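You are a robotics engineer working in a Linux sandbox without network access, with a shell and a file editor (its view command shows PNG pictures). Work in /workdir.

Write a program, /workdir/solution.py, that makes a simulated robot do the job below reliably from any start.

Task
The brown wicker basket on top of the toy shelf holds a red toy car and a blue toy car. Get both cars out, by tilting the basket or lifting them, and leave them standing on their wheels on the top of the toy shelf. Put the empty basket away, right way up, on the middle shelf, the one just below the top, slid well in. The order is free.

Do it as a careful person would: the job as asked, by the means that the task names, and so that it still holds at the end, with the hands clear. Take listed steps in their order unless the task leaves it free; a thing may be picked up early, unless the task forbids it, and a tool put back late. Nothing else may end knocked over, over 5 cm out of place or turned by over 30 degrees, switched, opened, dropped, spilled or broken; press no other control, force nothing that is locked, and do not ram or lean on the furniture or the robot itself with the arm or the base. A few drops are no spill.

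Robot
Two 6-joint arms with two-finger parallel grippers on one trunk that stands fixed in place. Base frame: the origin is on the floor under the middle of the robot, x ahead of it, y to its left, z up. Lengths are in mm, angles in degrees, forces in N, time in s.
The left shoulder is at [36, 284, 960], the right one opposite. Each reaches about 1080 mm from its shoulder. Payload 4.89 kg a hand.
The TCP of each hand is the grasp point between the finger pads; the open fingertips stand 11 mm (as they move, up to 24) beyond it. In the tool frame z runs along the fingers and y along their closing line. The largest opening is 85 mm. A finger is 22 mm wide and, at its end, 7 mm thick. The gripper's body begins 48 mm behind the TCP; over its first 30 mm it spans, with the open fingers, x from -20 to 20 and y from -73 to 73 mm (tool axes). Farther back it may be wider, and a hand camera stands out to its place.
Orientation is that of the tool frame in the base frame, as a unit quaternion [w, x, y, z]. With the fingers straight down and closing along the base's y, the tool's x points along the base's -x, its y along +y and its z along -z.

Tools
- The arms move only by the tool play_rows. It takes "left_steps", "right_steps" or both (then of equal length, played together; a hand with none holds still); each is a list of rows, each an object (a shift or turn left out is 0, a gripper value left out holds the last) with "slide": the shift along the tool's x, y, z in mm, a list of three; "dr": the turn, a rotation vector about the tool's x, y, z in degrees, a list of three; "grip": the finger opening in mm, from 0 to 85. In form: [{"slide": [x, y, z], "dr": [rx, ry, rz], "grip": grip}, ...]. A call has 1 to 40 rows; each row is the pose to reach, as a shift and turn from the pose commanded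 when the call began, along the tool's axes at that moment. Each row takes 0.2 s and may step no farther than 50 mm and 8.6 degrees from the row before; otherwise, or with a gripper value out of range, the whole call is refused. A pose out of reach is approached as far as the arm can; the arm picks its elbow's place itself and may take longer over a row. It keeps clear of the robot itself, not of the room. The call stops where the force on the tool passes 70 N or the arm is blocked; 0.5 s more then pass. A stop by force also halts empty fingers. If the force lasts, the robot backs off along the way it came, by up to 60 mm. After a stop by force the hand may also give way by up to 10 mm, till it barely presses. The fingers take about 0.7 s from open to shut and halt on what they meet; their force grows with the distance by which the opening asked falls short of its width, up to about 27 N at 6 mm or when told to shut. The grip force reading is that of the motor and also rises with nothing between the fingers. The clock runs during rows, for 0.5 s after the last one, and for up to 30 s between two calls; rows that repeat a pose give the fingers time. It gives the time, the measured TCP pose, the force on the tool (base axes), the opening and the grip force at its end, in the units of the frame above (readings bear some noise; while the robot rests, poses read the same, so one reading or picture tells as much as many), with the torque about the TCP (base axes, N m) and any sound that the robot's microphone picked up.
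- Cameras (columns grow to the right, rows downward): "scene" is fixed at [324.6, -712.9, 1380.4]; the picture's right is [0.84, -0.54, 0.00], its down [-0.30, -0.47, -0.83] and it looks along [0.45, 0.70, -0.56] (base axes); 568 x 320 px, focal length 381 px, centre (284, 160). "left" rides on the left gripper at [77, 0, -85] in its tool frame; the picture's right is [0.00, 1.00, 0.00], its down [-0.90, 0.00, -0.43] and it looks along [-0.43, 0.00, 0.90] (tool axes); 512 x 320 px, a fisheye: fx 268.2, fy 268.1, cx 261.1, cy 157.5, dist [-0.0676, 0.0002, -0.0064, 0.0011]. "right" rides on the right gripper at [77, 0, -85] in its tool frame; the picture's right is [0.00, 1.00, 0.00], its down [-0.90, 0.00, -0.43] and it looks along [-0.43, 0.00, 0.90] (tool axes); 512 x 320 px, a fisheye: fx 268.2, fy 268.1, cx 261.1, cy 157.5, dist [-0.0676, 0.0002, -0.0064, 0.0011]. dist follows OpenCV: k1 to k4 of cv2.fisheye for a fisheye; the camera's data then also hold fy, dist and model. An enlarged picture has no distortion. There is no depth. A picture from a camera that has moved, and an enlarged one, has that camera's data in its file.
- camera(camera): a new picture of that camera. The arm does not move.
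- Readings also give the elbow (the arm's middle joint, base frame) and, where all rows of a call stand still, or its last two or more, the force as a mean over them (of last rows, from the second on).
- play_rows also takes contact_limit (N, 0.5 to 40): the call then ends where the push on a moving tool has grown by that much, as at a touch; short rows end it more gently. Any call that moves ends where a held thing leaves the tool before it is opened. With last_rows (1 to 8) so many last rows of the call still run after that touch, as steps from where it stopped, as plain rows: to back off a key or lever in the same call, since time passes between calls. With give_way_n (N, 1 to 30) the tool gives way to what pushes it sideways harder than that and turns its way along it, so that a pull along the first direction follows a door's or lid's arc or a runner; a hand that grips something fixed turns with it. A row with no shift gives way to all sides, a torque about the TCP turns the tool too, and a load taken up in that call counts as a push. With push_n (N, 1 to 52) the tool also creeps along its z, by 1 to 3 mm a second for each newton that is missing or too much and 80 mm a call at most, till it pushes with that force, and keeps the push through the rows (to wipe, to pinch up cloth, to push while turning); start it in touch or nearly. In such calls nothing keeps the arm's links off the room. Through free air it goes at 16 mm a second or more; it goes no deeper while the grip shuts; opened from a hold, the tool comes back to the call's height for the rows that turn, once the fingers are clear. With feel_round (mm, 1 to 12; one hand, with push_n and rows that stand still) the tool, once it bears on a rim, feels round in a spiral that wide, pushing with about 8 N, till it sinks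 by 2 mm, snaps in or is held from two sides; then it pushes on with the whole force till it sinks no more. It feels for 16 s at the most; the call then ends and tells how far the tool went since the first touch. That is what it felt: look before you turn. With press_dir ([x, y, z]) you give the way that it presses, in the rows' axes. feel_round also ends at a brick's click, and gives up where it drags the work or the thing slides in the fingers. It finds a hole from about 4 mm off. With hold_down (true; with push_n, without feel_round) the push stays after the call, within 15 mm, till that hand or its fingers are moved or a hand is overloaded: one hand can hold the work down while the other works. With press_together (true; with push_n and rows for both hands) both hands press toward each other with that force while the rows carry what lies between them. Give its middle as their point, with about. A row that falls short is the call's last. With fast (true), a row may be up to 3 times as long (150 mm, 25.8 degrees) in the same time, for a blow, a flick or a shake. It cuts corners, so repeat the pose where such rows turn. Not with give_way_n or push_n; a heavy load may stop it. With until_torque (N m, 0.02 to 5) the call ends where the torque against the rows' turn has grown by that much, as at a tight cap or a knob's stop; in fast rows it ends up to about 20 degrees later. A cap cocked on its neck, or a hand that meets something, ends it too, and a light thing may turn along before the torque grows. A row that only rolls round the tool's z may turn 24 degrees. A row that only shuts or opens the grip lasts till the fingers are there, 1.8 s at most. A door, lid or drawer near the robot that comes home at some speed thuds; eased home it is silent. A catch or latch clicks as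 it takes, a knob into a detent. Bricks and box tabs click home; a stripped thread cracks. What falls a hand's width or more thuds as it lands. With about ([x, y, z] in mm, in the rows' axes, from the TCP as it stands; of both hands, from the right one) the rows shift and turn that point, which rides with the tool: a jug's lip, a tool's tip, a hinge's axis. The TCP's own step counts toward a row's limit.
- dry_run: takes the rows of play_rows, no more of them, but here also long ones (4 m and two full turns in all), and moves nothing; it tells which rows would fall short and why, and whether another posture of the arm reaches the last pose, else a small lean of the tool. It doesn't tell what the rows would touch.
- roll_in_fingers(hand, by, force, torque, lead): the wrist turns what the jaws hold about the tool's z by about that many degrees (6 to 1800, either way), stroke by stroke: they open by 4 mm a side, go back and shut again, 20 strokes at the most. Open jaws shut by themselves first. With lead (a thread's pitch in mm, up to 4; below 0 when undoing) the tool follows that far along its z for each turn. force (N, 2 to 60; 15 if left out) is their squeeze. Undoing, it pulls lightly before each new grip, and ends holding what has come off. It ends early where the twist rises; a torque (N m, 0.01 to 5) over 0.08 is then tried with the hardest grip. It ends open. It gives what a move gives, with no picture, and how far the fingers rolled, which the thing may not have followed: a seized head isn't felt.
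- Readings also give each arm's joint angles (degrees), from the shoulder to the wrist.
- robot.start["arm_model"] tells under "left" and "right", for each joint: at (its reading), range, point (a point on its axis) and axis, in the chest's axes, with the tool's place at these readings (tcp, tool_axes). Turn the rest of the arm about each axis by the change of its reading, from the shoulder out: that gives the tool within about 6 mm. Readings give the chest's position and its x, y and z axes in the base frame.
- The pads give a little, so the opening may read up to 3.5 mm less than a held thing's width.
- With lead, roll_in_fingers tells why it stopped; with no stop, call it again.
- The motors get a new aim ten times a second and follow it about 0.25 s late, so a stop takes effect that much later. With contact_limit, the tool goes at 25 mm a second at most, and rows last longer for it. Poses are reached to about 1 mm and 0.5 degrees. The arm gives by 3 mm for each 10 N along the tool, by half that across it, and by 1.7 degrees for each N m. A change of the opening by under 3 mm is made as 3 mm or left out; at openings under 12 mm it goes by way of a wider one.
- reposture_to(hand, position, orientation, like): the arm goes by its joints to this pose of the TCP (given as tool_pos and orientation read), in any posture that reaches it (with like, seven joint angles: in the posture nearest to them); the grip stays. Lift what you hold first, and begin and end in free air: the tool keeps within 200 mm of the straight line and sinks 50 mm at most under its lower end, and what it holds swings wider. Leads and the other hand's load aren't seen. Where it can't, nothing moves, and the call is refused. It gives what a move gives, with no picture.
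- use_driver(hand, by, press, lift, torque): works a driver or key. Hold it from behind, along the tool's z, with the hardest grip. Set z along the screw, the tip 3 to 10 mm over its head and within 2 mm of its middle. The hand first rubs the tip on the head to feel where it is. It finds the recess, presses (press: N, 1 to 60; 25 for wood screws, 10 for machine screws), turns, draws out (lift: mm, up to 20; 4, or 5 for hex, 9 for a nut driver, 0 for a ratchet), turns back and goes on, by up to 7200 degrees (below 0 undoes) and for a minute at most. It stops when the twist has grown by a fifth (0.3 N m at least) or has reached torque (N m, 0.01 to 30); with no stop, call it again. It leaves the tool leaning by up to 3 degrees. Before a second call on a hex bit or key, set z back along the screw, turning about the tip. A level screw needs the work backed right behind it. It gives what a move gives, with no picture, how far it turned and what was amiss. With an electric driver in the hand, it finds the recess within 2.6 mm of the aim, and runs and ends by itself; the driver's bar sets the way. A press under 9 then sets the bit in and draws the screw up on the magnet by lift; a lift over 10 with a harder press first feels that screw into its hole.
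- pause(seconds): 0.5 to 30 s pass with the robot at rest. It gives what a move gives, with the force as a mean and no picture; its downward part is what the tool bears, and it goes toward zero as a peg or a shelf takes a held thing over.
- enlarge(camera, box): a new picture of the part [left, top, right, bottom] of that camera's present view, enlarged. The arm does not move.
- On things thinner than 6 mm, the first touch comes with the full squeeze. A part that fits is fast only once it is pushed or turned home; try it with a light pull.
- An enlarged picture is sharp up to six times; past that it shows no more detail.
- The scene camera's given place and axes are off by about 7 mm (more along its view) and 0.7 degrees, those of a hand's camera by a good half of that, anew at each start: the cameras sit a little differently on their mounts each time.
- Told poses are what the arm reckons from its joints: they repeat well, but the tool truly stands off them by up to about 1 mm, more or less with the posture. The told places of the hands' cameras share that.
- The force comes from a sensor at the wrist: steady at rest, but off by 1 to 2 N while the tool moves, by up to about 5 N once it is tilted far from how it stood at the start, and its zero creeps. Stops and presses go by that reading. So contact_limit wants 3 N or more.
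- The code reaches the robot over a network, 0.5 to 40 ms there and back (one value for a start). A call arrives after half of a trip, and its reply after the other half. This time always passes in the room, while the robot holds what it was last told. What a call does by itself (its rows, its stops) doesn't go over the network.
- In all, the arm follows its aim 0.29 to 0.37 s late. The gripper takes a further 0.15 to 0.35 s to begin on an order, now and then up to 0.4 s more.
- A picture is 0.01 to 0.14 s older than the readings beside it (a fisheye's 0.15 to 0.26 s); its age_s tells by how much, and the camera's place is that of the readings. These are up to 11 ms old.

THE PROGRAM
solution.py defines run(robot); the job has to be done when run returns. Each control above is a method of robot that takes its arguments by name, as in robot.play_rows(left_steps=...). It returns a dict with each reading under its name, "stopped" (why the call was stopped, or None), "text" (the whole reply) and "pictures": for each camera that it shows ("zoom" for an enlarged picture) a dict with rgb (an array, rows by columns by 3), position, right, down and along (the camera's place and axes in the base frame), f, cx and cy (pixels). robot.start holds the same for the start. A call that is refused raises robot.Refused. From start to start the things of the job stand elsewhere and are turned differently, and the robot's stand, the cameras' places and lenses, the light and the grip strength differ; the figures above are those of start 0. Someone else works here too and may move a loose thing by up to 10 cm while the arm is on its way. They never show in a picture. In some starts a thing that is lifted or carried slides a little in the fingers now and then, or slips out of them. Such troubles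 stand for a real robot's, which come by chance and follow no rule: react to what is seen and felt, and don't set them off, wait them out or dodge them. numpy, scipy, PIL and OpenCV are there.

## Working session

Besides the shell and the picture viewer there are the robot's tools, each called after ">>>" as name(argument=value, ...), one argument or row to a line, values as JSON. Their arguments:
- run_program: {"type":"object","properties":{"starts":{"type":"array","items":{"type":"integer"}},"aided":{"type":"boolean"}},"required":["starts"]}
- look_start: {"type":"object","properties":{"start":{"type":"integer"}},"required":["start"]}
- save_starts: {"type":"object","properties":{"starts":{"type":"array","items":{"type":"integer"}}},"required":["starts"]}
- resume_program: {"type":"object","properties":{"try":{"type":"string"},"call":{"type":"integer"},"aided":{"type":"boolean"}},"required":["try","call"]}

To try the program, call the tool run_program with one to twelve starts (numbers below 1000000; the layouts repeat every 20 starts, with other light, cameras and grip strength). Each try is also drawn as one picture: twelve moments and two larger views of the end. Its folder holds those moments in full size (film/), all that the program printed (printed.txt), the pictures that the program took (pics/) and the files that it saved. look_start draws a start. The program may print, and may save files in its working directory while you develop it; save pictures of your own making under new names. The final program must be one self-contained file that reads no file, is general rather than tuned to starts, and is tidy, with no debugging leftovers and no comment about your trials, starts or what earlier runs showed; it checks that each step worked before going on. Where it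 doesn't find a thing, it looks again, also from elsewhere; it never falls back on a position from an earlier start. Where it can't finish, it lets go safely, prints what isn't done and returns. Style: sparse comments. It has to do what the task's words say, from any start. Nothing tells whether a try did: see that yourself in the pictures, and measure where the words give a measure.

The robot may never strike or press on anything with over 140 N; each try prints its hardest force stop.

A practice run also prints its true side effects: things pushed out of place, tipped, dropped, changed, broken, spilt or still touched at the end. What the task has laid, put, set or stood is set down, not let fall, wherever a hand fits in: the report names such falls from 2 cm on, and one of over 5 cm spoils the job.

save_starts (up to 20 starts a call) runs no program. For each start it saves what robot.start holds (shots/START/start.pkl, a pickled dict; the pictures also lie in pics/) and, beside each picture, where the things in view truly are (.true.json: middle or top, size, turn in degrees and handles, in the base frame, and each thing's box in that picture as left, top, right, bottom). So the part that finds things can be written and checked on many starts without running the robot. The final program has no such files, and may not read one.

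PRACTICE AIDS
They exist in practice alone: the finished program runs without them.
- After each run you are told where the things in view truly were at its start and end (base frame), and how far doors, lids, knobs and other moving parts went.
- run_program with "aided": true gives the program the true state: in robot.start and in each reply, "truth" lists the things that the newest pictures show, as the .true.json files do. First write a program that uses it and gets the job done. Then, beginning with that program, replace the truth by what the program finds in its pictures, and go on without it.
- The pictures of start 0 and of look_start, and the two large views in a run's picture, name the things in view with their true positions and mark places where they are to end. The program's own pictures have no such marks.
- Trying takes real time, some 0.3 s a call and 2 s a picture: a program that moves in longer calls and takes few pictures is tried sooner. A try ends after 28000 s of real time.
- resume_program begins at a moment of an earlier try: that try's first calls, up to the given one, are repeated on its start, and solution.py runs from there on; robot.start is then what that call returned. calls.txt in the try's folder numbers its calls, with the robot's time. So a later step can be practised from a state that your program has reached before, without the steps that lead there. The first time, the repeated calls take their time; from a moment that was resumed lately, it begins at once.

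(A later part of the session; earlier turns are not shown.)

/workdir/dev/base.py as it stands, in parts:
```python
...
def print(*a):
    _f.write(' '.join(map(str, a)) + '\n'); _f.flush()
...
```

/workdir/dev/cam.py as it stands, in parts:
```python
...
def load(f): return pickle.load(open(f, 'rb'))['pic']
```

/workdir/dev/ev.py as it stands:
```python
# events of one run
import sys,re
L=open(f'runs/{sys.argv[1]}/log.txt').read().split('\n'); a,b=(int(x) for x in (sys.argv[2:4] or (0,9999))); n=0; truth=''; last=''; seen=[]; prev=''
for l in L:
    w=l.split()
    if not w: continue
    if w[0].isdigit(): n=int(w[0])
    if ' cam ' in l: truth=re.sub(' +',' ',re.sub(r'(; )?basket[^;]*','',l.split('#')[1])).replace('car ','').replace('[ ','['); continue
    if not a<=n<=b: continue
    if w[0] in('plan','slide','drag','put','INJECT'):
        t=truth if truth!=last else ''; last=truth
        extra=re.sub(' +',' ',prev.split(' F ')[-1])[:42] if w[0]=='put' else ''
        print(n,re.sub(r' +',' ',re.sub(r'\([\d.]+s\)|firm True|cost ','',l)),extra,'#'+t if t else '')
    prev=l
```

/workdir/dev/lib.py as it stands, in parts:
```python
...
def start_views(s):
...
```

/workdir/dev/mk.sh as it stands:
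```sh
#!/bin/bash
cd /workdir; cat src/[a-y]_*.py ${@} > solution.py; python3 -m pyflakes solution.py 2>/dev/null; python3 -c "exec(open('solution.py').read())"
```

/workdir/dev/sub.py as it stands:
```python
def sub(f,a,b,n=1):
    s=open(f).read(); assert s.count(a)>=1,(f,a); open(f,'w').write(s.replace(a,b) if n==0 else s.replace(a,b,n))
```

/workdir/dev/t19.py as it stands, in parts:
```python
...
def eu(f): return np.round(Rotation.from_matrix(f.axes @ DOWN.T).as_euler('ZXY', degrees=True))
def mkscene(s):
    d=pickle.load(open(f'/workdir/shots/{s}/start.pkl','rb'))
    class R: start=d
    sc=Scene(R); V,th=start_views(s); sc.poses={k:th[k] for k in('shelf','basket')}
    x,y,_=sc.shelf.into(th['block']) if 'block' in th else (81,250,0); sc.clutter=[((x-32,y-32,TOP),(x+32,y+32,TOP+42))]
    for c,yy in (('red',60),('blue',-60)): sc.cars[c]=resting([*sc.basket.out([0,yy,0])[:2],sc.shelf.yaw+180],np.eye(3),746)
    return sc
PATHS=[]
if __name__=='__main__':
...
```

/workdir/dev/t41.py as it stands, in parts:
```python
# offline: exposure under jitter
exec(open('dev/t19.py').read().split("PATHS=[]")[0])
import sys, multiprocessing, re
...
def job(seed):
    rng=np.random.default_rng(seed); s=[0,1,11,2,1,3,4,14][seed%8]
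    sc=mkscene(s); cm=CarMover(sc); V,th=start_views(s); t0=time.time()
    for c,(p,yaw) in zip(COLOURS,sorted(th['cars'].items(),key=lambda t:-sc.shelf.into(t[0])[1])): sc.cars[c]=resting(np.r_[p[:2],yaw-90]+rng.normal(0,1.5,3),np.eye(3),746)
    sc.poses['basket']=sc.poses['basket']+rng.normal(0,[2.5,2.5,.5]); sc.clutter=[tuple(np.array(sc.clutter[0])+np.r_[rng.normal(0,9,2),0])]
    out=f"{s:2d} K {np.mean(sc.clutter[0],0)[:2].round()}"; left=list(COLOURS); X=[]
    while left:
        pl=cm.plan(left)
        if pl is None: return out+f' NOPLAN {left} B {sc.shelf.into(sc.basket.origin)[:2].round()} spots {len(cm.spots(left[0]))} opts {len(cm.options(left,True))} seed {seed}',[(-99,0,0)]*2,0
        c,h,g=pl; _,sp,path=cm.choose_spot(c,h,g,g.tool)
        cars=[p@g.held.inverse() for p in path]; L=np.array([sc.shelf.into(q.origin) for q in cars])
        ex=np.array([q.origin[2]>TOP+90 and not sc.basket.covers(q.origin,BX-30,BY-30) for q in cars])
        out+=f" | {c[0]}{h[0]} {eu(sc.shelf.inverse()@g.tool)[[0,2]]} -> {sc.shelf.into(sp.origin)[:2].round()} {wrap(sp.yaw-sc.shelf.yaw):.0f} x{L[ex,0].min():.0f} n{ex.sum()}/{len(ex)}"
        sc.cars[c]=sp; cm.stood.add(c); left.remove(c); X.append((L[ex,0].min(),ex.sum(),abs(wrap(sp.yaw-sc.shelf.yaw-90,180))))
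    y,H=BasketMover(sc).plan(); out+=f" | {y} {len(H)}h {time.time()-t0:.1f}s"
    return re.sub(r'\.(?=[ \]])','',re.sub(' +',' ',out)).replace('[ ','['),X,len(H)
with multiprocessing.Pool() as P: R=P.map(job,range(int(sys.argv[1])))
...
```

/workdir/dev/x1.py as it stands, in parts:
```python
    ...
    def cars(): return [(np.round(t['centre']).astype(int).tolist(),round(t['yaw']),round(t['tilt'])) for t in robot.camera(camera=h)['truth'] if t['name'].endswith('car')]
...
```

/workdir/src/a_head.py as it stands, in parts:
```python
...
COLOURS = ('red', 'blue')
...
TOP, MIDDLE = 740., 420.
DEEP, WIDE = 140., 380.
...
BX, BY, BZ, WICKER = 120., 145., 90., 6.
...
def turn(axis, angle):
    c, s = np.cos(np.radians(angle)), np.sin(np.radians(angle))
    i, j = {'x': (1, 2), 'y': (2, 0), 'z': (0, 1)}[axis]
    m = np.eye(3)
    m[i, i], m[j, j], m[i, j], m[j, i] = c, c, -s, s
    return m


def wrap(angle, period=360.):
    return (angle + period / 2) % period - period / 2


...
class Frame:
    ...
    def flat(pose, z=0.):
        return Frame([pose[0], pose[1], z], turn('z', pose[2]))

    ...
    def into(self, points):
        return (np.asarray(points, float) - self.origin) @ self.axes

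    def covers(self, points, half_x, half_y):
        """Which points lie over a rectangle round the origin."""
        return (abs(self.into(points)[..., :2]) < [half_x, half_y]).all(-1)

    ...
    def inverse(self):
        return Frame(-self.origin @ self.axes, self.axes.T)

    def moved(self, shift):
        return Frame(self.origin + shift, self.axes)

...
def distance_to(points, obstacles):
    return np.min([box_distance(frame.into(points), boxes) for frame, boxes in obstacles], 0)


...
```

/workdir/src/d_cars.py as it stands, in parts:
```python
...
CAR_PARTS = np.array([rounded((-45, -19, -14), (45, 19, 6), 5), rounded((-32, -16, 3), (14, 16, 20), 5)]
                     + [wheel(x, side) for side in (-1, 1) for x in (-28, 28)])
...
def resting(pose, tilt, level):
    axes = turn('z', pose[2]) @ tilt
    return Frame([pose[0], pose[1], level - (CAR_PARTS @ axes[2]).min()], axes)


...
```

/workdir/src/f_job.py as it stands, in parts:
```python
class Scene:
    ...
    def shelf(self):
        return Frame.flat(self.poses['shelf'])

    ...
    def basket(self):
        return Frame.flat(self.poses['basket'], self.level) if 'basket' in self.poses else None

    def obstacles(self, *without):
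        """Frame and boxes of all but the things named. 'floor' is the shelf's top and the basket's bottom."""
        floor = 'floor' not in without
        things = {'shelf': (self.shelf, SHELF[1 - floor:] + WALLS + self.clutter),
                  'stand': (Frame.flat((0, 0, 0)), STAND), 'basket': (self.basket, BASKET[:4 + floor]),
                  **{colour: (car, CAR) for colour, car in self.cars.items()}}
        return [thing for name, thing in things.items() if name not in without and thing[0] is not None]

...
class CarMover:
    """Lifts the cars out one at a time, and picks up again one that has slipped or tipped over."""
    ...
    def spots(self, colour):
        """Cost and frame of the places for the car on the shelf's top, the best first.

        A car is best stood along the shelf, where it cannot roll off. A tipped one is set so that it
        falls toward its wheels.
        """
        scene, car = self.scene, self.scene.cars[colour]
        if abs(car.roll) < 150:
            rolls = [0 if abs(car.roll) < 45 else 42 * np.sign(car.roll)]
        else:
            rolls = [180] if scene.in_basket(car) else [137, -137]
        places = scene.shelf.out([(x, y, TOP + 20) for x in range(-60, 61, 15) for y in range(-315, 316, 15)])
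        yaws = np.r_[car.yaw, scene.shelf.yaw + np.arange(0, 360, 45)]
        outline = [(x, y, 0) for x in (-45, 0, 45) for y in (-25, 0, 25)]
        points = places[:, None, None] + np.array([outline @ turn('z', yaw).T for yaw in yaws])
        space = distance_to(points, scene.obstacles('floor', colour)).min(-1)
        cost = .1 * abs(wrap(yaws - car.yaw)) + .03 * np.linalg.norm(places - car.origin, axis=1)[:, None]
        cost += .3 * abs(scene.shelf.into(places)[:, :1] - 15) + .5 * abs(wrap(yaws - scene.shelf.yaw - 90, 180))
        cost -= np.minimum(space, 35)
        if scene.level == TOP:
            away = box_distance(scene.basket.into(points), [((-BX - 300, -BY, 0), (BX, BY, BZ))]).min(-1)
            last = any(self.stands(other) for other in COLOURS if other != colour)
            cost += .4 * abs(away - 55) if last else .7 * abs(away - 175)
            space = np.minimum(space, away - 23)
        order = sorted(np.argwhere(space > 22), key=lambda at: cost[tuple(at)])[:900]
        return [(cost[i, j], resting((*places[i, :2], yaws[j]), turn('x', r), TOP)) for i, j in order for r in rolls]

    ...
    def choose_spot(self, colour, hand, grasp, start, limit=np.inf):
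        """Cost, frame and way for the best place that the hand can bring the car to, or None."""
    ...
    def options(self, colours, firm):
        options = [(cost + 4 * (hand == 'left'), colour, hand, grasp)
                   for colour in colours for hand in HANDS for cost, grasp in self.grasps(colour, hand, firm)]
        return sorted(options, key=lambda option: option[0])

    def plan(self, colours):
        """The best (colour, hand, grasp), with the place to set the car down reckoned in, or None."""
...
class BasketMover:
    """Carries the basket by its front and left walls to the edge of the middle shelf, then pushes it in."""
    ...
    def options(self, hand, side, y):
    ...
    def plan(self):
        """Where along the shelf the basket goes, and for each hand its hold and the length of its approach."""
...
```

```bash
cd /workdir; cat > dev/t42.py <<'E'
# offline: is there a place for both cars when something has been moved by up to 10 cm?
exec(open('dev/t19.py').read().split("PATHS=[]")[0])
import sys, multiprocessing, re
if len(sys.argv)>2: exec(open(sys.argv[2]).read())
def job(seed):
    rng=np.random.default_rng(seed); s=[0,1,11,2,16,3,4,14][seed%8]; what=(seed//8)%3
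    sc=mkscene(s); cm=CarMover(sc); V,th=start_views(s); t0=time.time()
    for c,(p,yaw) in zip(COLOURS,sorted(th['cars'].items(),key=lambda t:-sc.shelf.into(t[0])[1])): sc.cars[c]=resting(np.r_[p[:2],yaw-90]+rng.normal(0,1.5,3),np.eye(3),746)
    sc.clutter=[tuple(np.array(sc.clutter[0])+np.r_[rng.normal(0,6,2),0])]
    def shift(): return rng.uniform(30,100)*turn('z',rng.uniform(0,360))[:,0]
    for _ in range(999):
        d=shift()
        if what==0:
            k=np.array(sc.clutter[0])+d; m=k.mean(0)
            if abs(m[0])<115 and m[1]<355: sc.clutter=[tuple(k)]; break
        if what==1:
            B=sc.basket.moved(d); x,y,_=sc.shelf.into(B.origin)
            if -90<x<18 and y>-234:
                sc.poses['basket']=sc.poses['basket']+np.r_[d[:2],0]; sc.cars={c:k.moved(d) for c,k in sc.cars.items()}; break
    out=f"{seed} s{s} {'KBC'[what]} K {np.mean(sc.clutter[0],0)[:2].round()} B {sc.shelf.into(sc.basket.origin)[:2].round()}"; left=list(COLOURS); ok=True
    while left:
        pl=cm.plan(left)
        if pl is None: out+=f' NOPLAN {left} spots {len(cm.spots(left[0]))} opts {len(cm.options(left,True))}'; ok=False; break
        c,h,g=pl; _,sp,path=cm.choose_spot(c,h,g,g.tool)
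        sc.cars[c]=sp; cm.stood.add(c); left.remove(c)
        if what==2 and left:
            for _ in range(999):
                k=sp.moved(shift())@Frame.flat((0,0,rng.uniform(-30,30)))
                if sc.shelf.covers(k.out(CAR_PARTS),DEEP,WIDE).all() and distance_to(k.out(CAR_PARTS),sc.obstacles('floor',c)).min()>3: sc.cars[c]=sp=k; break
        out+=f" | {c[0]}{h[0]} {eu(sc.shelf.inverse()@g.tool)[[0,2]]} -> {sc.shelf.into(sp.origin)[:2].round()} {wrap(sp.yaw-sc.shelf.yaw):.0f}"
    n=0
    if ok:
        try: y,H=BasketMover(sc).plan(); n=len(H)
        except Trouble: n=-1
    return re.sub(r'\.(?=[ \]])','',re.sub(' +',' ',out)).replace('[ ','[')+f' {n}h',what,n,time.time()-t0
with multiprocessing.Pool() as P: R=P.map(job,range(int(sys.argv[1])),4)
print(sorted(collections.Counter(('KBC'[r[1]],r[2]) for r in R).items()),'max time',max(r[3] for r in R))
for r in R:
    if r[2]<2: print(r[0])
E
python3 dev/t42.py 192 | head -30
```

```text
[(('B', 2), 64), (('C', 2), 64), (('K', 0), 4), (('K', 2), 60)] max time 3.5022642612457275
100 s16 K K [-28 296] B [-54 -90] | rr [1 0] -> [-0 180] -90 NOPLAN ['blue'] spots 29 opts 12 0h
122 s11 K K [19 303] B [-45 -90] | rr [0 0] -> [0 195] -90 NOPLAN ['blue'] spots 27 opts 12 0h
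144 s0 K K [-20 329] B [-57 -90] | rr [-0 0] -> [-0 225] 90 NOPLAN ['blue'] spots 27 opts 12 0h
148 s16 K K [-23 254] B [-54 -90] | rr [4 0] -> [0 150] -90 NOPLAN ['blue'] spots 35 opts 12 0h
```

```bash
cd /workdir; python3 - <<'E'
import sys; sys.path.insert(0,'dev')
from sub import sub
f='src/f_job.py'
sub(f,"for x in range(-60, 61, 15) for y in range(-315, 316, 15)])","for x in range(-90, 91, 15) for y in range(-315, 316, 15)])")
sub(f,'''        space = distance_to(points, scene.obstacles('floor', colour)).min(-1)
        cost = .1''','''        from_edge = scene.shelf.into(points)[..., 0] + DEEP
        space = np.minimum(distance_to(points, scene.obstacles('floor', colour)), from_edge - 8).min(-1)
        cost = .1''')
sub(f,'''        order = sorted(np.argwhere(space > 22), key''','''        cost += 3 * np.maximum(22 - space, 0)
        order = sorted(np.argwhere(space > 10), key''')
E
sed -n '/def spots/,/def carry_path/p' src/f_job.py; python3 dev/t42.py 288 | head -20;  python3 dev/t41.py 160 | head -30
```

```text
    def spots(self, colour):
        """Cost and frame of the places for the car on the shelf's top, the best first.

        A car is best stood along the shelf, where it cannot roll off. A tipped one is set so that it
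        falls toward its wheels.
        """
        scene, car = self.scene, self.scene.cars[colour]
        if abs(car.roll) < 150:
            rolls = [0 if abs(car.roll) < 45 else 42 * np.sign(car.roll)]
        else:
            rolls = [180] if scene.in_basket(car) else [137, -137]
        places = scene.shelf.out([(x, y, TOP + 20) for x in range(-90, 91, 15) for y in range(-315, 316, 15)])
        yaws = np.r_[car.yaw, scene.shelf.yaw + np.arange(0, 360, 45)]
        outline = [(x, y, 0) for x in (-45, 0, 45) for y in (-25, 0, 25)]
        points = places[:, None, None] + np.array([outline @ turn('z', yaw).T for yaw in yaws])
        from_edge = scene.shelf.into(points)[..., 0] + DEEP
        space = np.minimum(distance_to(points, scene.obstacles('floor', colour)), from_edge - 8).min(-1)
        cost = .1 * abs(wrap(yaws - car.yaw)) + .03 * np.linalg.norm(places - car.origin, axis=1)[:, None]
        cost += .3 * abs(scene.shelf.into(places)[:, :1] - 15) + .5 * abs(wrap(yaws - scene.shelf.yaw - 90, 180))
        cost -= np.minimum(space, 35)
        if scene.level == TOP:
            away = box_distance(scene.basket.into(points), [((-BX - 300, -BY, 0), (BX, BY, BZ))]).min(-1)
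            last = any(self.stands(other) for other in COLOURS if other != colour)
            cost += .4 * abs(away - 55) if last else .7 * abs(away - 175)
            space = np.minimum(space, away - 23)
        cost += 3 * np.maximum(22 - space, 0)
        order = sorted(np.argwhere(space > 10), key=lambda at: cost[tuple(at)])[:900]
        return [(cost[i, j], resting((*places[i, :2], yaws[j]), turn('x', r), TOP)) for i, j in order for r in rolls]

    def carry_path(self, colour, hand, grasp, track):
[(('B', 2), 96), (('C', 2), 96), (('K', 2), 96)] max time 4.230352163314819
x [-75.   -8.8   3.9  15. ] n [ 5.  6. 12.] skew 0.0 1h 0
 2 K [69 246] | rr [1 12] -> [-45 270] 90 x-15 n10/34 | br [-0 0] -> [-15 150] 90 x0 n6/32 | -110 2h 2.5s
 1 K [27 327] | br [0 0] -> [-60 270] -90 x-60 n12/37 | rr [0 -0] -> [15 150] -90 x15 n5/28 | -110 2h 2.5s
 2 K [70 247] | rr [0 12] -> [-45 270] 90 x-15 n9/34 | br [-2 0] -> [-15 150] 90 x15 n5/32 | -110 2h 2.5s
 1 K [19 339] | rr [-2 0] -> [15 225] 90 x15 n5/31 | br [1 0] -> [-75 150] -90 x-75 n10/36 | -110 2h 2.6s
 2 K [58 256] | br [1 12] -> [-45 270] 90 x-25 n10/38 | rr [0 0] -> [15 150] -90 x15 n5/27 | -110 2h 2.5s
```

```bash
cd /workdir; cat > dev/t43.py <<'E'
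# replay the car planning from the states that real runs had at their first plan
exec(open('dev/t19.py').read().split("PATHS=[]")[0])
import sys, multiprocessing, re
if len(sys.argv)>1: exec(open(sys.argv[1]).read())
def job(r):
    try: d=pickle.load(open(r+'/v010.pkl','rb'))
    except Exception: return None
    if 'basket' not in d['poses'] or not d.get('clutter') or not d['truth']: return None
    sc=mkscene(0); sc.poses=d['poses']; sc.clutter=d['clutter']; cm=CarMover(sc)
    T=[t for t in d['truth'] if t['name'].endswith('car')]
    if len(T)<2: return None
    for c,t in zip(COLOURS,sorted(T,key=lambda t:-sc.shelf.into(t['centre'])[1])): sc.cars[c]=resting([*t['centre'][:2],t['yaw']-90],np.eye(3),746)
    s=int(r.split('start')[1])%20; th=start_views(s)[1]
    out=f"{r[5:]} dK {(np.mean(sc.clutter[0],0)-sc.shelf.into(th['block']))[:2].round()}"; left=list(COLOURS); X=[]
    while left:
        pl=cm.plan(left)
        if pl is None: return out+' NOPLAN',-99
        c,h,g=pl; _,sp,path=cm.choose_spot(c,h,g,g.tool)
        cars=[p@g.held.inverse() for p in path]; L=np.array([sc.shelf.into(q.origin) for q in cars])
        ex=np.array([q.origin[2]>TOP+90 and not sc.basket.covers(q.origin,BX-30,BY-30) for q in cars])
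        out+=f" | {c[0]}{h[0]} -> {sc.shelf.into(sp.origin)[:2].round()} {wrap(sp.yaw-sc.shelf.yaw):.0f} x{L[ex,0].min():.0f} n{ex.sum()}/{len(ex)}"
        sc.cars[c]=sp; cm.stood.add(c); left.remove(c); X.append(L[ex,0].min())
    return re.sub(r'\.(?=[ \]])','',re.sub(' +',' ',out)).replace('[ ','['),min(X)
with multiprocessing.Pool() as P: R=[r for r in P.map(job,sorted(glob.glob('runs/0[23]*'))) if r]
print(len(R))
for o,x in R:
    if x<0: print(o)
E
python3 dev/t43.py
```

```text
multiprocessing.pool.RemoteTraceback: 
"""
Traceback (most recent call last):
  File "/workdir/dev/t43.py", line 14, in job
    out=f"{r[5:]} dK {(np.mean(sc.clutter[0],0)-sc.shelf.into(th['block']))[:2].round()}"; left=list(COLOURS); X=[]
                                                              ~~^^^^^^^^^
KeyError: 'block'
"""

The above exception was the direct cause of the following exception:

Traceback (most recent call last):
  File "/workdir/dev/t43.py", line 24, in <module>
    with multiprocessing.Pool() as P: R=[r for r in P.map(job,sorted(glob.glob('runs/0[23]*'))) if r]
                                                    ~~~~~^^^^^^^^^^^^^^^^^^^^^^^^^^^^^^^^^^^^^^
KeyError: 'block'
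```

```bash
cd /workdir; python3 - <<'E'
import sys; sys.path.insert(0,'dev')
from sub import sub
sub('dev/t43.py',"dK {(np.mean(sc.clutter[0],0)-sc.shelf.into(th['block']))[:2].round()}","K {np.mean(sc.clutter[0],0)[:2].round()} dK {(np.mean(sc.clutter[0],0)-sc.shelf.into(th['block']))[:2].round() if 'block' in th else None}")
E
python3 dev/t43.py
```

```text
48
022_start40 K [32 338] dK [3 11] | rr -> [-60 270] 90 x-8 n5/32 | br -> [0 150] 90 x-6 n5/32
022_start51 K [45 338] dK [3 11] | rr -> [-45 270] 90 x-8 n5/32 | br -> [0 150] -90 x-9 n5/33
023_start0 K [32 338] dK [4 10] | rr -> [-60 270] 90 x-8 n6/32 | br -> [-0 150] 90 x-6 n5/31
023_start56 K [40 340] dK [2 12] | rr -> [-60 270] 90 x-4 n6/32 | br -> [15 165] 90 x-3 n5/32
025_start0 K [32 339] dK [3 10] | rr -> [-60 270] 90 x-10 n6/32 | br -> [-0 150] 90 x-5 n5/31
027_start60 K [33 339] dK [3 10] | rr -> [-60 270] 90 x-8 n6/32 | br -> [0 150] 90 x-6 n6/30
027_start71 K [46 340] dK [4 12] | rr -> [-45 270] 90 x-12 n6/32 | br -> [0 150] -90 x-9 n5/33
029_start0 K [31 339] dK [1 10] | rr -> [-60 270] 90 x-8 n5/32 | br -> [-0 150] 90 x-6 n5/31
029_start11 K [44 338] dK [1 10] | rr -> [-45 270] 90 x-7 n6/32 | br -> [-0 150] -90 x-8 n5/32
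029_start18 K [35 337] dK [0 10] | rr -> [-60 270] 90 x-5 n6/32 | br -> [0 150] 90 x-7 n6/31
```

```bash
cd /workdir; time python3 dev/t27.py 300 | cut -c1-400 | head -30; dev/mk.sh dev/z_dev.py; touch dev/drop.txt
```

```text
Counter({(0, 'P'): 132, (1, 'P'): 123, (1, 'DP'): 15, (0, 'SP'): 13, (1, 'SP'): 11, (0, 'DP'): 2, (0, 'X'): 2, (1, 'DSSS'): 1, (0, 'SSSS'): 1}) 8.2
DP 18 1 -115 (array([-40. ,  93.4]), -43) 1.8
DP 17 1 180 (array([71.1, 77.8]), 94) 2.1
DP 15 0 -115 (array([ 83.4, 141.1]), -10) 1.4
DP 19 1 180 (array([ 74.1, -70.4]), 83) 1.7
DP 15 1 115 (array([-62.7, -84.9]), 2) 1.5
DP 11 0 180 (array([104.6, 225.5]), -84) 2.3
DP 1 1 115 (array([-57.7, 103. ]), 175) 2.1
DSSS 11 1 115 (array([68.3, 62.5]), 74) 2.4
DP 8 1 115 (array([ 15.6, -89.5]), 27) 1.5
DP 10 1 -115 (array([-46.3,  92.6]), 75) 2.2
DP 13 1 180 (array([ 16.2, 105.1]), 3) 1.9
SSSS 1 0 115 (array([33.3, 59.8]), 82) 4.6
DP 14 1 115 (array([   5.3, -106.4]), 16) 1.6
X 16 0 -115 (array([65.7,  0.4]), 155) 0.9
DP 8 1 -115 (array([-86. , -36.5]), 108) 2.3
DP 2 1 -115 (array([-41.3,  78.1]), -5) 2.0
X 11 0 0 (array([100.2,  45.5]), -81) 1.1
DP 15 1 115 (array([-83.2, -73.1]), -76) 2.5
DP 1 1 115 (array([ 77.5, -70.3]), 89) 1.2
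DP 14 1 0 (array([-82.1,  76.9]), -97) 2.2
DP 13 1 180 (array([79.9, 40.9]), 95) 2.1
real	2m33.347s
user	4m46.188s
sys	0m5.678s
```

>>> run_program(
  starts=[0,1,2,11,16,21,4,7],
  aided=true,
)

```text
start 0: the program ran to its end; ended at 204 s after 114 calls; force stops 0; side effects: none; picture: runs/033_start0/film.png
truly, at the start (base frame, mm): toy car middle [812.0, -8.0, 766.0], turned -45.0 degrees; toy shelf top shelf top [831.0, 53.0, 740.0], turned -45.0 degrees; toy car middle [897.0, -93.0, 766.0], turned -45.0 degrees; apple basket middle [854.0, -51.0, 785.0], turned 45.0 degrees; toy shelf second shelf top [831.0, 53.0, 420.0], turned -45.0 degrees; letter block middle [619.0, 305.0, 760.0], turned -22.0 degrees
truly, at the end (base frame, mm): toy car middle [736.0, 169.0, 760.0], turned -136.0 degrees; toy shelf top shelf top [831.0, 53.0, 740.0], turned -45.0 degrees; toy car middle [596.0, 202.0, 760.0], turned -134.0 degrees; apple basket middle [867.0, 47.0, 465.0], turned 45.0 degrees; toy shelf second shelf top [831.0, 53.0, 420.0], turned -45.0 degrees; letter block middle [619.0, 305.0, 760.0], turned -22.0 degrees
Done: both cars stand on the top, the basket is on the middle shelf.

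start 1: the program ran to its end; ended at 236 s after 133 calls; force stops 0; side effects: none; picture: runs/033_start1/film.png
truly, at the start (base frame, mm): toy car middle [752.0, -68.0, 766.0], turned -45.0 degrees; toy shelf top shelf top [760.0, -18.0, 740.0], turned -45.0 degrees; toy car middle [837.0, -153.0, 766.0], turned -45.0 degrees; apple basket middle [795.0, -110.0, 785.0], turned 45.0 degrees; toy shelf second shelf top [760.0, -18.0, 420.0], turned -45.0 degrees; letter block middle [559.0, 245.0, 760.0], turned -22.0 degrees
truly, at the end (base frame, mm): toy car middle [664.0, 96.0, 760.0], turned -135.0 degrees; toy shelf top shelf top [760.0, -18.0, 740.0], turned -45.0 degrees; toy car middle [538.0, 137.0, 760.0], turned -135.0 degrees; apple basket middle [855.0, -83.0, 465.0], turned 45.0 degrees; toy shelf second shelf top [760.0, -18.0, 420.0], turned -45.0 degrees; letter block middle [559.0, 245.0, 760.0], turned -22.0 degrees
Done: both cars stand on the top, the basket is on the middle shelf.

start 2: the program ran to its end; ended at 431 s after 237 calls; force stops 0; side effects: none; picture: runs/033_start2/film.png
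truly, at the start (base frame, mm): toy car middle [691.0, -30.0, 766.0], turned -90.0 degrees; toy shelf top shelf top [725.0, 0.0, 740.0], turned -90.0 degrees; toy car middle [691.0, -150.0, 766.0], turned -90.0 degrees; apple basket middle [691.0, -90.0, 785.0], turned 0.0 degrees; family room light switch middle [867.0, 330.0, 1173.0], turned to 25.0 degrees (shut -25.0, open 25.0)
truly, at the end (base frame, mm): toy car middle [667.0, 267.0, 760.0], turned -179.0 degrees; toy shelf top shelf top [725.0, 0.0, 740.0], turned -90.0 degrees; toy car middle [742.0, 148.0, 760.0], turned -180.0 degrees; apple basket middle [746.0, -28.0, 465.0], turned 0.0 degrees; toy shelf second shelf top [725.0, 0.0, 420.0], turned -90.0 degrees; family room light switch middle [867.0, 330.0, 1173.0], turned to 25.0 degrees (shut -25.0, open 25.0); letter block middle [777.0, 328.0, 760.0], turned -67.0 degrees
truly, parts that move: family room light switch turns from -25 (shut) to 25 (open) degrees: 25 at the start, 25 to 25 on the way, 25 at the end
Done: both cars stand on the top, the basket is on the middle shelf.

start 11: the program ran to its end; ended at 295 s after 170 calls; force stops 0; side effects: none; picture: runs/033_start11/film.png
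truly, at the start (base frame, mm): toy car middle [820.0, 0.0, 766.0], turned -45.0 degrees; toy shelf top shelf top [831.0, 53.0, 740.0], turned -45.0 degrees; toy car middle [905.0, -85.0, 766.0], turned -45.0 degrees; apple basket middle [863.0, -42.0, 785.0], turned 45.0 degrees; toy shelf second shelf top [831.0, 53.0, 420.0], turned -45.0 degrees; letter block middle [628.0, 314.0, 760.0], turned -22.0 degrees
truly, at the end (base frame, mm): toy car middle [723.0, 160.0, 760.0], turned 45.0 degrees; toy shelf top shelf top [831.0, 53.0, 740.0], turned -45.0 degrees; toy car middle [607.0, 212.0, 760.0], turned -135.0 degrees; apple basket middle [923.0, -10.0, 465.0], turned 45.0 degrees; toy shelf second shelf top [831.0, 53.0, 420.0], turned -45.0 degrees; letter block middle [628.0, 314.0, 760.0], turned -22.0 degrees
Done: both cars stand on the top, the basket is on the middle shelf.

start 16: the program ran to its end; ended at 219 s after 129 calls; force stops 0; side effects: toy car was dropped, not set down; toy car was let fall 10 cm into its place; picture: runs/033_start16/film.png
truly, at the start (base frame, mm): toy car middle [814.0, -6.0, 766.0], turned -45.0 degrees; toy car middle [899.0, -91.0, 766.0], turned -45.0 degrees; apple basket middle [856.0, -49.0, 785.0], turned 45.0 degrees; toy shelf second shelf top [831.0, 53.0, 420.0], turned -45.0 degrees; letter block middle [622.0, 308.0, 760.0], turned -22.0 degrees
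truly, at the end (base frame, mm): toy car middle [596.0, 199.0, 760.0], turned 44.0 degrees; toy shelf top shelf top [831.0, 53.0, 740.0], turned -45.0 degrees; toy car middle [744.0, 155.0, 760.0], turned 44.0 degrees; apple basket middle [920.0, -15.0, 465.0], turned 44.0 degrees; letter block middle [622.0, 308.0, 760.0], turned -22.0 degrees
Done: both cars stand on the top, the basket is on the middle shelf.

start 21: the program ran to its end; ended at 197 s after 111 calls; force stops 0; side effects: toy car was dropped, not set down; toy car was let fall 9 cm into its place; picture: runs/033_start21/film.png
truly, at the start (base frame, mm): toy car middle [752.0, -68.0, 766.0], turned -45.0 degrees; toy shelf top shelf top [760.0, -17.0, 740.0], turned -45.0 degrees; toy car middle [837.0, -152.0, 766.0], turned -45.0 degrees; apple basket middle [795.0, -110.0, 785.0], turned 45.0 degrees; toy shelf second shelf top [760.0, -17.0, 420.0], turned -45.0 degrees; letter block middle [559.0, 246.0, 760.0], turned -22.0 degrees
truly, at the end (base frame, mm): toy car middle [665.0, 96.0, 760.0], turned -135.0 degrees; toy shelf top shelf top [760.0, -17.0, 740.0], turned -45.0 degrees; toy car middle [536.0, 140.0, 760.0], turned -135.0 degrees; apple basket middle [796.0, -25.0, 465.0], turned 45.0 degrees; letter block middle [559.0, 246.0, 760.0], turned -22.0 degrees
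Done: both cars stand on the top, the basket is on the middle shelf.

start 4: the program ran to its end; ended at 321 s after 193 calls; force stops 0; side effects: none; picture: runs/033_start4/film.png
truly, at the start (base frame, mm): toy car middle [720.0, -174.0, 766.0], turned -90.0 degrees; toy shelf top shelf top [725.0, 0.0, 740.0], turned -90.0 degrees; toy car middle [720.0, -294.0, 766.0], turned -90.0 degrees; apple basket middle [720.0, -234.0, 785.0], turned 0.0 degrees; letter block middle [806.0, 183.0, 760.0], turned -67.0 degrees
truly, at the end (base frame, mm): toy car middle [709.0, 119.0, 760.0], turned 0.0 degrees; toy shelf top shelf top [725.0, 0.0, 740.0], turned -90.0 degrees; toy car middle [741.0, -14.0, 760.0], turned -180.0 degrees; apple basket middle [746.0, -111.0, 465.0], turned 0.0 degrees; letter block middle [806.0, 183.0, 760.0], turned -67.0 degrees
Done: both cars stand on the top, the basket is on the middle shelf.

start 7: the program ran to its end; ended at 392 s after 214 calls; force stops 0; side effects: none; picture: runs/033_start7/film.png
truly, at the start (base frame, mm): toy car middle [720.0, -169.0, 766.0], turned -90.0 degrees; toy shelf top shelf top [725.0, -50.0, 740.0], turned -90.0 degrees; toy car middle [720.0, -289.0, 766.0], turned -90.0 degrees; apple basket middle [720.0, -229.0, 785.0], turned 0.0 degrees; toy shelf second shelf top [725.0, -50.0, 420.0], turned -90.0 degrees; letter block middle [806.0, 189.0, 760.0], turned -67.0 degrees
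truly, at the end (base frame, mm): toy car middle [741.0, 9.0, 760.0], turned -180.0 degrees; toy shelf top shelf top [725.0, -50.0, 740.0], turned -90.0 degrees; toy car middle [711.0, 130.0, 760.0], turned 0.0 degrees; apple basket middle [746.0, -159.0, 465.0], turned 0.0 degrees; toy shelf second shelf top [725.0, -50.0, 420.0], turned -90.0 degrees; letter block middle [806.0, 189.0, 760.0], turned -67.0 degrees
truly, parts that move: family room light switch turns from -25 (shut) to 25 (open) degrees: 25 at the start, 25 to 25 on the way, 25 at the end
Done: both cars stand on the top, the basket is on the middle shelf.
```

```bash
cd /workdir; for s in 16 21; do echo == $s; python3 dev/ev.py 033_start$s | cut -c1-200; done; grep -n -B3 -A12 injected runs/033_start21/log.txt | cut -c1-150 | head -70
```

```text
== 16
7  plan red right 1.5 o 64 [-50 -28 772] [3. 0. 0.]   # [-47 -30 766] -179 t0; [-46 -150 766] -179 t0
18  put True [-60 270 760] -90 roll 0  [0 1 0] o 38.1 21 stopped in row 5 (right  
23  plan blue right 5.5 o 64 [ -49 -148 776] [ 1. -9. -0.]   # [-59 269 760] -90 t0; [-46 -150 766] -179 t0
33  put False [ 15 150 760] -90 roll 0  [1 0 0] o 49.6 0 held thing injected 
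40  plan None   # [-59 269 760] -90 t0; [84 119 763] 122 t115
42  plan -110 {'left': (([-60. , 142. , 76.2]), ([ -0., 0., -45.])), 'right': (([-117., -30., 56.]), ([ 90., 0., -15.]))}   
75  plan None   
86  slide blue True   
90  plan blue right 8.5 o 60 [ 45 67 775] [-42. -17. -23.]   # [-59 269 760] -90 t0; [43 58 763] 132 t115
101  put False [ 15 60 772] -90 roll -42  [1 3 5] o 34.4 21 stopped in row 5 (right  
108  plan blue right 1.5 o 64 [ -3 66 766] [81. 0. 0.]   # [-59 269 760] -90 t0; [-4 66 760] -99 t0
119  put True [ 15 135 760] -90 roll 0  [0 0 0] o 38.1 21 stopped in row 5 (right  
== 21
7  plan blue right 1.5 o 64 [ -40 -148 772] [-0. 0. 0.]   # [-40 -29 766] 180 t0; [-40 -149 766] 180 t0
17  put False [-45 270 760] 90 roll 0  [0 0 0] o 49.9 0 held thing injected 
24  plan blue right 1.5 o 64 [ 15 127 766] [80. 0. 0.]   # [-40 -29 766] 180 t0; [15 123 760] 78 t0
35  put True [-45 270 760] 90 roll 0  [0 0 1] o 38.1 33 stopped in row 5 (right  
40  plan red right 1.5 o 64 [-42 -30 772] [1. 0. 0.]   # [-40 -29 766] 180 t0; [-45 271 760] 90 t0
50  put False [ 15 150 760] 90 roll 0  [0 0 1] o 49.9 0 held thing injected 
57  plan red right 1.5 o 64 [ 14 163 766] [26. 0. 0.]   # [11 160 760] 26 t0; [-45 271 760] 90 t0
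68  put True [ 15 150 760] 90 roll 0  [0 0 2] o 38.1 32 stopped in row 5 (right  
75  plan -30 {'left': (([-60. , 142. , 76.2]), ([ -0., 0., -45.])), 'right': (([-117., -30., 56.]), ([ 90., 0., -15.]))}   # [15 148 760] 90 t0; [-45 271 760] 90 t0
24-      find_car blue [ -39 -149  766] 180 roll 0 (0.4s)
25- 15 play r t30 [ -41 -149  773] F [0 0 0] o 38.1 33 
26- 16 play r t35 [  6 -24 886] F [0 0 0] o 38.1 33 
27: 17 play r t37 [  5 145 828] F [0 0 0] o 49.9 0 held thing injected
28-      put False [-45 270 760] 90 roll 0 (17.2s)
29- 18 play r t39 [  5 145 828] F [0 0 0] o 53.9 0 
30- 19 play r t40 [  4 145 890] F [0 0 0] o 53.9 0 
31- 20 cam right # car [-40 -29 766] 180 t0; car [ 15 123 760] 78 t0; basket [-40 -89 785] -0 t0
32-      find_car blue [ 15 121 760] 80 roll 0 (0.3s)
33- 21 play r t43 [ -58  -88 1023] F [0 0 1] o 84.7 0 
34- 22 cam right # car [-40 -29 766] 180 t0; car [ 15 123 760] 78 t0; basket [-40 -89 785] -0 t0
35-      best_fit basket [-37 -91   0] 0 roll 0 0.73 (0.5s)
36-      find_car red [-42 -30 766] -179 roll 0 (0.3s)
37-      find_car blue [ 12 120 760] 83 roll 0 (0.2s)
38- 23 play r t46 [  -8  121 1023] F [1 0 1] o 84.7 0 
39- 24 cam right # car [-40 -29 766] 180 t0; car [ 15 123 760] 78 t0; basket [-40 -89 785] -0 t0
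--
76-      find_car red [-38 -28 766] 180 roll 0 (0.4s)
77- 48 play r t88 [-39 -28 774] F [0 0 1] o 38.1 32 
78- 49 play r t92 [-21 -18 887] F [ 0 -1  0] o 38.1 32 
79: 50 play r t95 [ 15 122 828] F [0 0 1] o 49.9 0 held thing injected
80-      put False [ 15 150 760] 90 roll 0 (16.8s)
81- 51 play r t96 [ 15 122 828] F [-1  0  0] o 53.9 0 
82- 52 play r t98 [ 15 122 890] F [0 0 0] o 53.9 0 
83- 53 cam right # car [ 11 160 760] 26 t0; car [-45 271 760] 90 t0; basket [-40 -89 785] -0 t0
84-      find_car red [ 14 160 760] 28 roll 0 (0.3s)
85- 54 play r t101 [ -57  -91 1023] F [0 0 0] o 84.7 0 
86- 55 cam right # car [ 11 160 760] 26 t0; car [-45 271 760] 90 t0; basket [-40 -89 785] -0 t0
87-      best_fit basket [-36 -91   0] 0 roll 0 0.75 (0.2s)
88-      find_car red [ 14 161 760] 26 roll 0 (0.2s)
89- 56 play r t104 [  -5  160 1024] F [1 0 0] o 84.7 0 
90- 57 cam right # car [ 11 160 760] 26 t0; car [-45 271 760] 90 t0; basket [-40 -89 785] -0 t0
91-      find_car red [ 14 163 760] 26 roll 0 (0.2s)
```

```bash
cd /workdir; ls runs/033_start21 | grep -v pkl; for s in 0 1 2 11 4 7; do echo == $s; python3 dev/ev.py 033_start$s | grep -v "'left'" | sed -E 's/ o [0-9]+ \[[^]]*\] \[[^]]*\]//; s/\[-?[0-9] -?[0-9] -?[0-9]\]//; s/stopped in row//' | cut -c1-130; done
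```

```text
calls.txt
film
film.png
log.txt
pics
printed.txt
solution.py
== 0
7  plan red right 1.5   # [-57 -30 766] 180 t0; [-57 -150 766] 180 t0
17  put False [-60 270 760] 90 roll 0  [ 0 0 -1] o 50.0 0 held thing injected 
22  plan blue right 5.5   # [-12 4 766] 90 t0; [-57 -150 766] 180 t0
33  put True [-60 270 760] 90 roll 0   o 38.0 24  5 (right  
38  plan red right 5.5   # [-12 4 766] 90 t0; [-60 272 760] 91 t0
45  plan red right 11.9   # [10 -54 766] 88 t0; [-60 272 760] 91 t0
55  put False [ 15 165 760] 135 roll 0  [ 0 0 -1] o 50.4 0 held thing injected 
60  plan red right 11.9   # [9 -12 766] 119 t0; [-60 272 760] 91 t0
71  put True [ 15 150 760] 90 roll 0  [ 0 1 -1] o 39.1 21  5 (righ 
== 1
7  plan blue right 1.5   # [-40 -29 766] 180 t0; [-40 -149 766] 180 t0
17  put False [-45 270 760] 90 roll 0  [ 1 0 -1] o 37.1 1  
24  plan blue right 1.5   # [-40 -29 766] 180 t0; [-46 274 760] 90 t0
33  plan blue right 1.5   # [-40 -29 766] 180 t0; [21 245 760] 88 t0
44  put True [-45 270 760] 90 roll 0   o 38.1 20  5 (right  
49  plan red right 1.5   # [-40 -29 766] 180 t0; [-45 267 760] 90 t0
59  put False [ 15 150 760] 90 roll 0   o 50.4 0 held thing injected 
64  plan red right 7.9   # [-21 -4 766] 133 t0; [-45 267 760] 90 t0
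74  put False [ 15 150 760] 90 roll 0   o 50.4 0 held thing injected 
79  plan red right 11.9   # [-8 -3 766] 157 t0; [-45 267 760] 90 t0
90  put True [ 15 150 760] 90 roll 0   o 38.8 22  5 (right  
== 2
7  plan blue right 3.9   # [-37 -29 766] 180 t0; [-37 -149 766] 180 t0
17  put False [-45 270 760] 90 roll 0   o 50.0 0 held thing injected 
22  plan red right 3.9   # [-52 -35 766] -178 t0; [33 11 766] -177 t180
32  put False [-45 270 760] 90 roll 0   o 50.0 0 held thing injected 
39  plan None   # [-48 308 760] -64 t180; [33 10 766] -177 t180
51  slide red True   
56  plan red right 0.0   # [-87 239 760] -64 t180; [33 10 766] -177 t180
65  plan red right 0.0   # [-56 171 760] -65 t180; [33 10 766] -177 t180
76  put False [-60 270 763] -90 roll -137   o 38.0 24  5 (right  
83  plan red left 0.8   # [-71 271 763] -89 t115; [33 10 766] -177 t180
95  put False [-45 270 772] 90 roll 42   o 34.0 24  5 (left 
103  plan red right 3.9   # [-67 269 760] 90 t0; [33 10 766] -177 t180
114  put True [-60 270 760] 91 roll 0   o 38.0 24  5 (right  
119  plan None   # [-61 268 760] 91 t0; [33 10 766] -177 t180
119  slide blue False   
123  drag blue True   
125  plan blue right 0.0   # [-61 268 760] 91 t0; [-28 -41 766] -177 t180
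136  put False [ 15 150 760] 90 roll 180   o 37.6 24  5 (right  
143  plan blue left 0.0   # [-61 268 760] 91 t0; [15 149 760] -90 t180
155  put False [ 15 150 763] 90 roll 137   o 38.0 24  5 (left 
163  plan blue left 9.0   # [-61 268 760] 91 t0; [1 152 763] -90 t115
175  put False [ 15 150 772] 90 roll 42   o 34.0 25  5 (left 
183  plan blue right 1.5   # [-61 268 760] 91 t0; [-8 153 760] 91 t0
194  put True [ 15 150 760] 90 roll 0   o 38.0 25  5 (right  
== 11
7  plan red right 1.5   # [-45 -29 766] 180 t0; [-45 -149 766] 180 t0
17  put False [-45 270 760] 90 roll 0   o 49.9 0 held thing injected 
22  plan blue right 6.3   # [14 -115 766] 140 t180; [-53 -156 766] 172 t0
31  put False [-45 270 760] -135 roll 0  [ 0 0 -1] o 30.1 0  6 (right 
36  plan red right 3.6   # [14 -115 766] 140 t180; [-88 -159 766] 91 t0
46  put False [-45 285 760] -45 roll 180  [ 0 0 -1] o 49.9 0 held thing injected 
51  plan blue right 7.9   # [15 -55 771] 71 t90; [-87 -160 766] 91 t0
60  put False [-45 270 760] 91 roll 0   o 30.1 0  5 (right h 
65  plan blue right 7.9   # [15 -55 771] 76 t90; [-86 -158 766] 94 t0
75  put False [-45 270 760] 93 roll 0   o 30.1 0  17 (right  
82  plan blue right 1.5   # [15 -55 771] 97 t90; [-21 212 760] 105 t0
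93  put True [-45 270 760] 90 roll 0   o 38.1 27  5 (right  
98  plan red right 12.0   # [15 -55 771] 97 t90; [-45 271 760] 90 t0
109  put False [ 15 150 772] -90 roll -42  [ 0 0 -1] o 33.9 27  5 (righ 
116  plan red right 1.5   # [-11 152 760] -89 t0; [-45 271 760] 90 t0
127  put True [ 0 150 760] -90 roll 0   o 38.1 28  5 (right  
== 4
7  plan blue right 1.5   # [-4 -173 766] 180 t0; [-4 -293 766] 180 t0
17  put False [-15 135 760] 90 roll 0   o 50.0 0 held thing injected 
24  plan blue right 1.5   # [-4 -173 766] 180 t0; [13 -9 760] 105 t0
33  plan red right 1.5   # [-4 -173 766] 180 t0; [102 29 760] 104 t0
43  put False [-15 135 760] 90 roll 0   o 50.0 0 held thing injected 
52  plan red right 4.5   # [-30 38 763] 117 t115; [102 29 760] 104 t0
63  put False [-15 135 772] -90 roll -42   o 34.0 21  5 (right  
72  plan red right 1.5   # [-33 138 760] -90 t0; [102 29 760] 104 t0
83  put True [-15 120 760] -90 roll 0   o 38.0 20  5 (right  
90  plan None   # [-15 120 760] -90 t0; [102 29 760] 104 t0
125  plan None   
136  slide blue True   
140  plan blue right 1.5   # [-15 120 760] -90 t0; [45 -23 760] 106 t0
149  put False [ 15 -30 760] 90 roll 0  [ 0 -1 0] o 38.0 0  
156  plan blue right 1.5   # [-15 120 760] -90 t0; [45 -20 760] 105 t0
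165  put False [ 15 -30 760] 90 roll 0   o 31.9 9  
172  plan blue right 1.5   # [-15 120 760] -90 t0; [46 -17 760] 104 t0
183  put True [ 15 -15 760] 90 roll 0   o 38.0 20  5 (right  
== 7
7  plan blue right 1.5   # [-6 -119 766] -180 t0; [-5 -239 766] -180 t0
17  put False [-15 180 760] -90 roll 0   o 50.2 0 held thing injected 
22  plan None   # [-13 -150 766] -180 t0; [2 -89 766] 160 t180
22  slide blue False   
33  slide red True   
35  plan red right 1.5   # [2 -228 766] 177 t0; [2 -89 766] 160 t180
42  plan None   # [15 -288 766] 178 t0; [2 -89 766] 160 t180
53  slide blue True   
55  plan blue right 0.0   # [15 -288 766] 178 t0; [-13 -168 766] 159 t180
59  drag blue True   
61  plan blue right 0.0   # [15 -288 766] 178 t0; [-8 -138 766] 159 t180
72  put False [-15 180 760] 90 roll 180   o 38.0 41  4 (right  
79  plan blue right 0.0   # [15 -288 766] 178 t0; [-16 179 760] 90 t180
88  put False [-15 180 763] -90 roll -137   o 29.7 0  4 (right 
95  plan blue right 0.0   # [15 -288 766] 178 t0; [-14 184 760] 106 t180
106  put False [-15 180 763] -90 roll -137   o 38.0 40  5 (right 
113  plan blue right 6.3   # [15 -288 766] 178 t0; [-25 179 763] 90 t115
124  put False [-45 180 772] -90 roll -42   o 34.0 40  5 (right 
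131  plan blue right 1.5   # [15 -288 766] 178 t0; [-67 176 760] -85 t0
142  put True [-15 180 760] -90 roll 0   o 38.0 40  5 (right  
147  plan None   # [15 -288 766] 178 t0; [-15 180 760] -90 t0
158  slide red True   
160  plan red right 1.5   # [1 -209 766] 178 t0; [-15 180 760] -90 t0
171  put True [ 15 60 760] 90 roll 0   o 38.0 40  5 (right  
```

```bash
cd /workdir; for s in 4 16 21 2; do echo == $s; grep -B1 injected runs/033_start$s/log.txt | cut -c1-110; done; echo; sed -n '/^ 5[5-9] /,$p' runs/033_start21/log.txt | grep -E "^ 6[3-9] play" | cut -c1-100; echo; grep -E "^1(1[4-9]) play|^ 9[6-9] play|^10[01] play" runs/033_start16/log.txt | cut -c1-100; echo; grep -E "^ *(5[89]|6[0-3]|7[89]|8[0-3]|17[89]|18[0-3]|14[7-9]|16[3-5]) play" runs/033_start4/log.txt | cut -c1-100
```

```text
== 4
 16 play r t33 [  12 -169  887] F [ 0  0 -1] o 38.0 20 
 17 play r t36 [  5  29 798] F [-1  0  0] o 50.0 0 held thing injected
--
 42 play r t80 [  -4 -174  885] F [ 0  0 -1] o 38.0 21 
 43 play r t82 [ 15 -24 828] F [0 0 1] o 50.0 0 held thing injected
== 16
 32 play r t63 [-16 -31 891] F [ 0  0 -1] o 40.0 19 
 33 play r t65 [ 13 122 802] F [1 0 0] o 49.6 0 held thing injected
== 21
 16 play r t35 [  6 -24 886] F [0 0 0] o 38.1 33 
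 17 play r t37 [  5 145 828] F [0 0 0] o 49.9 0 held thing injected
--
 49 play r t92 [-21 -18 887] F [ 0 -1  0] o 38.1 32 
 50 play r t95 [ 15 122 828] F [0 0 1] o 49.9 0 held thing injected
== 2
 16 play r t35 [  6 -25 889] F [ 0  0 -1] o 38.0 25 
 17 play r t36 [ 15  76 888] F [0 0 0] o 50.0 0 held thing injected
--
 31 play r t60 [-28 -22 888] F [ 0  0 -1] o 38.0 24 
 32 play r t62 [ 15 121 859] F [0 0 0] o 50.0 0 held thing injected

 63 play r t115 [ 13 161 767] F [0 0 1] o 64.0 0 
 65 play r t118 [ 13 161 767] F [0 0 1] o 38.1 33 
 66 play r t119 [ 14 161 799] F [ 0  0 -1] o 38.1 32 
 67 play r t121 [ 15 150 798] F [0 0 0] o 38.1 32 
 68 play r t124 [ 15 150 766] F [0 0 2] o 38.1 32 stopped in row 5 (right hand): the force on the to
 69 play r t125 [ 15 150 766] F [0 0 1] o 53.9 0 

 96 play r t174 [ 45  66 775] F [0 2 1] o 60.3 0 
 98 play r t176 [ 45  66 776] F [2 2 4] o 34.4 22 
 99 play r t179 [ 44  65 818] F [0 2 2] o 34.4 21 
100 play r t181 [ 10  65 814] F [2 2 4] o 34.4 21 
101 play r t183 [ 10  66 782] F [1 3 5] o 34.4 21 stopped in row 5 (right hand): the force on the to
114 play r t203 [ -6  67 766] F [0 0 0] o 64.4 0 
116 play r t206 [ -6  67 766] F [0 0 0] o 38.1 21 
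117 play r t207 [ -6  67 798] F [ 0  0 -1] o 38.1 21 
118 play r t208 [ 15 135 798] F [ 0  0 -1] o 38.1 22 
119 play r t210 [ 15 135 767] F [0 0 0] o 38.1 21 stopped in row 5 (right hand): the force on the to

 58 play r t105 [-24  41 775] F [0 0 0] o 60.1 0 
 60 play r t108 [-24  41 775] F [-1  0  0] o 34.0 20 
 61 play r t110 [-25  41 816] F [0 0 0] o 34.0 20 
 62 play r t112 [-23 138 814] F [ 0 -1  1] o 34.0 20 
 63 play r t114 [-22 138 785] F [0 0 3] o 34.0 21 stopped in row 5 (right hand): the force on the to
 78 play r t139 [-36 138 766] F [0 0 0] o 64.0 0 
 80 play r t142 [-36 138 767] F [0 0 0] o 38.0 21 
 81 play r t143 [-35 137 798] F [ 0  0 -1] o 38.0 20 
 82 play r t144 [-15 120 798] F [ 0  0 -1] o 38.0 20 
 83 play r t146 [-16 120 767] F [0 0 1] o 38.0 20 stopped in row 5 (right hand): the force on the to
148 play r t261 [ 46 -25 765] F [0 0 1] o 38.0 21 
149 play r t262 [ 46 -25 797] F [ 0 -1  0] o 38.0 0 
164 play r t284 [ 47 -22 765] F [0 0 1] o 38.0 21 
165 play r t286 [ 47 -22 798] F [0 0 1] o 31.9 9 
178 play r t305 [ 48 -20 765] F [0 0 0] o 64.5 0 
180 play r t307 [ 49 -20 765] F [0 0 1] o 38.0 20 
181 play r t309 [ 49 -21 797] F [ 0  0 -1] o 38.0 20 
182 play r t310 [ 17 -16 797] F [0 0 0] o 38.0 20 
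183 play r t312 [ 17 -15 765] F [0 0 1] o 38.0 20 stopped in row 5 (right hand): the force on the to
```

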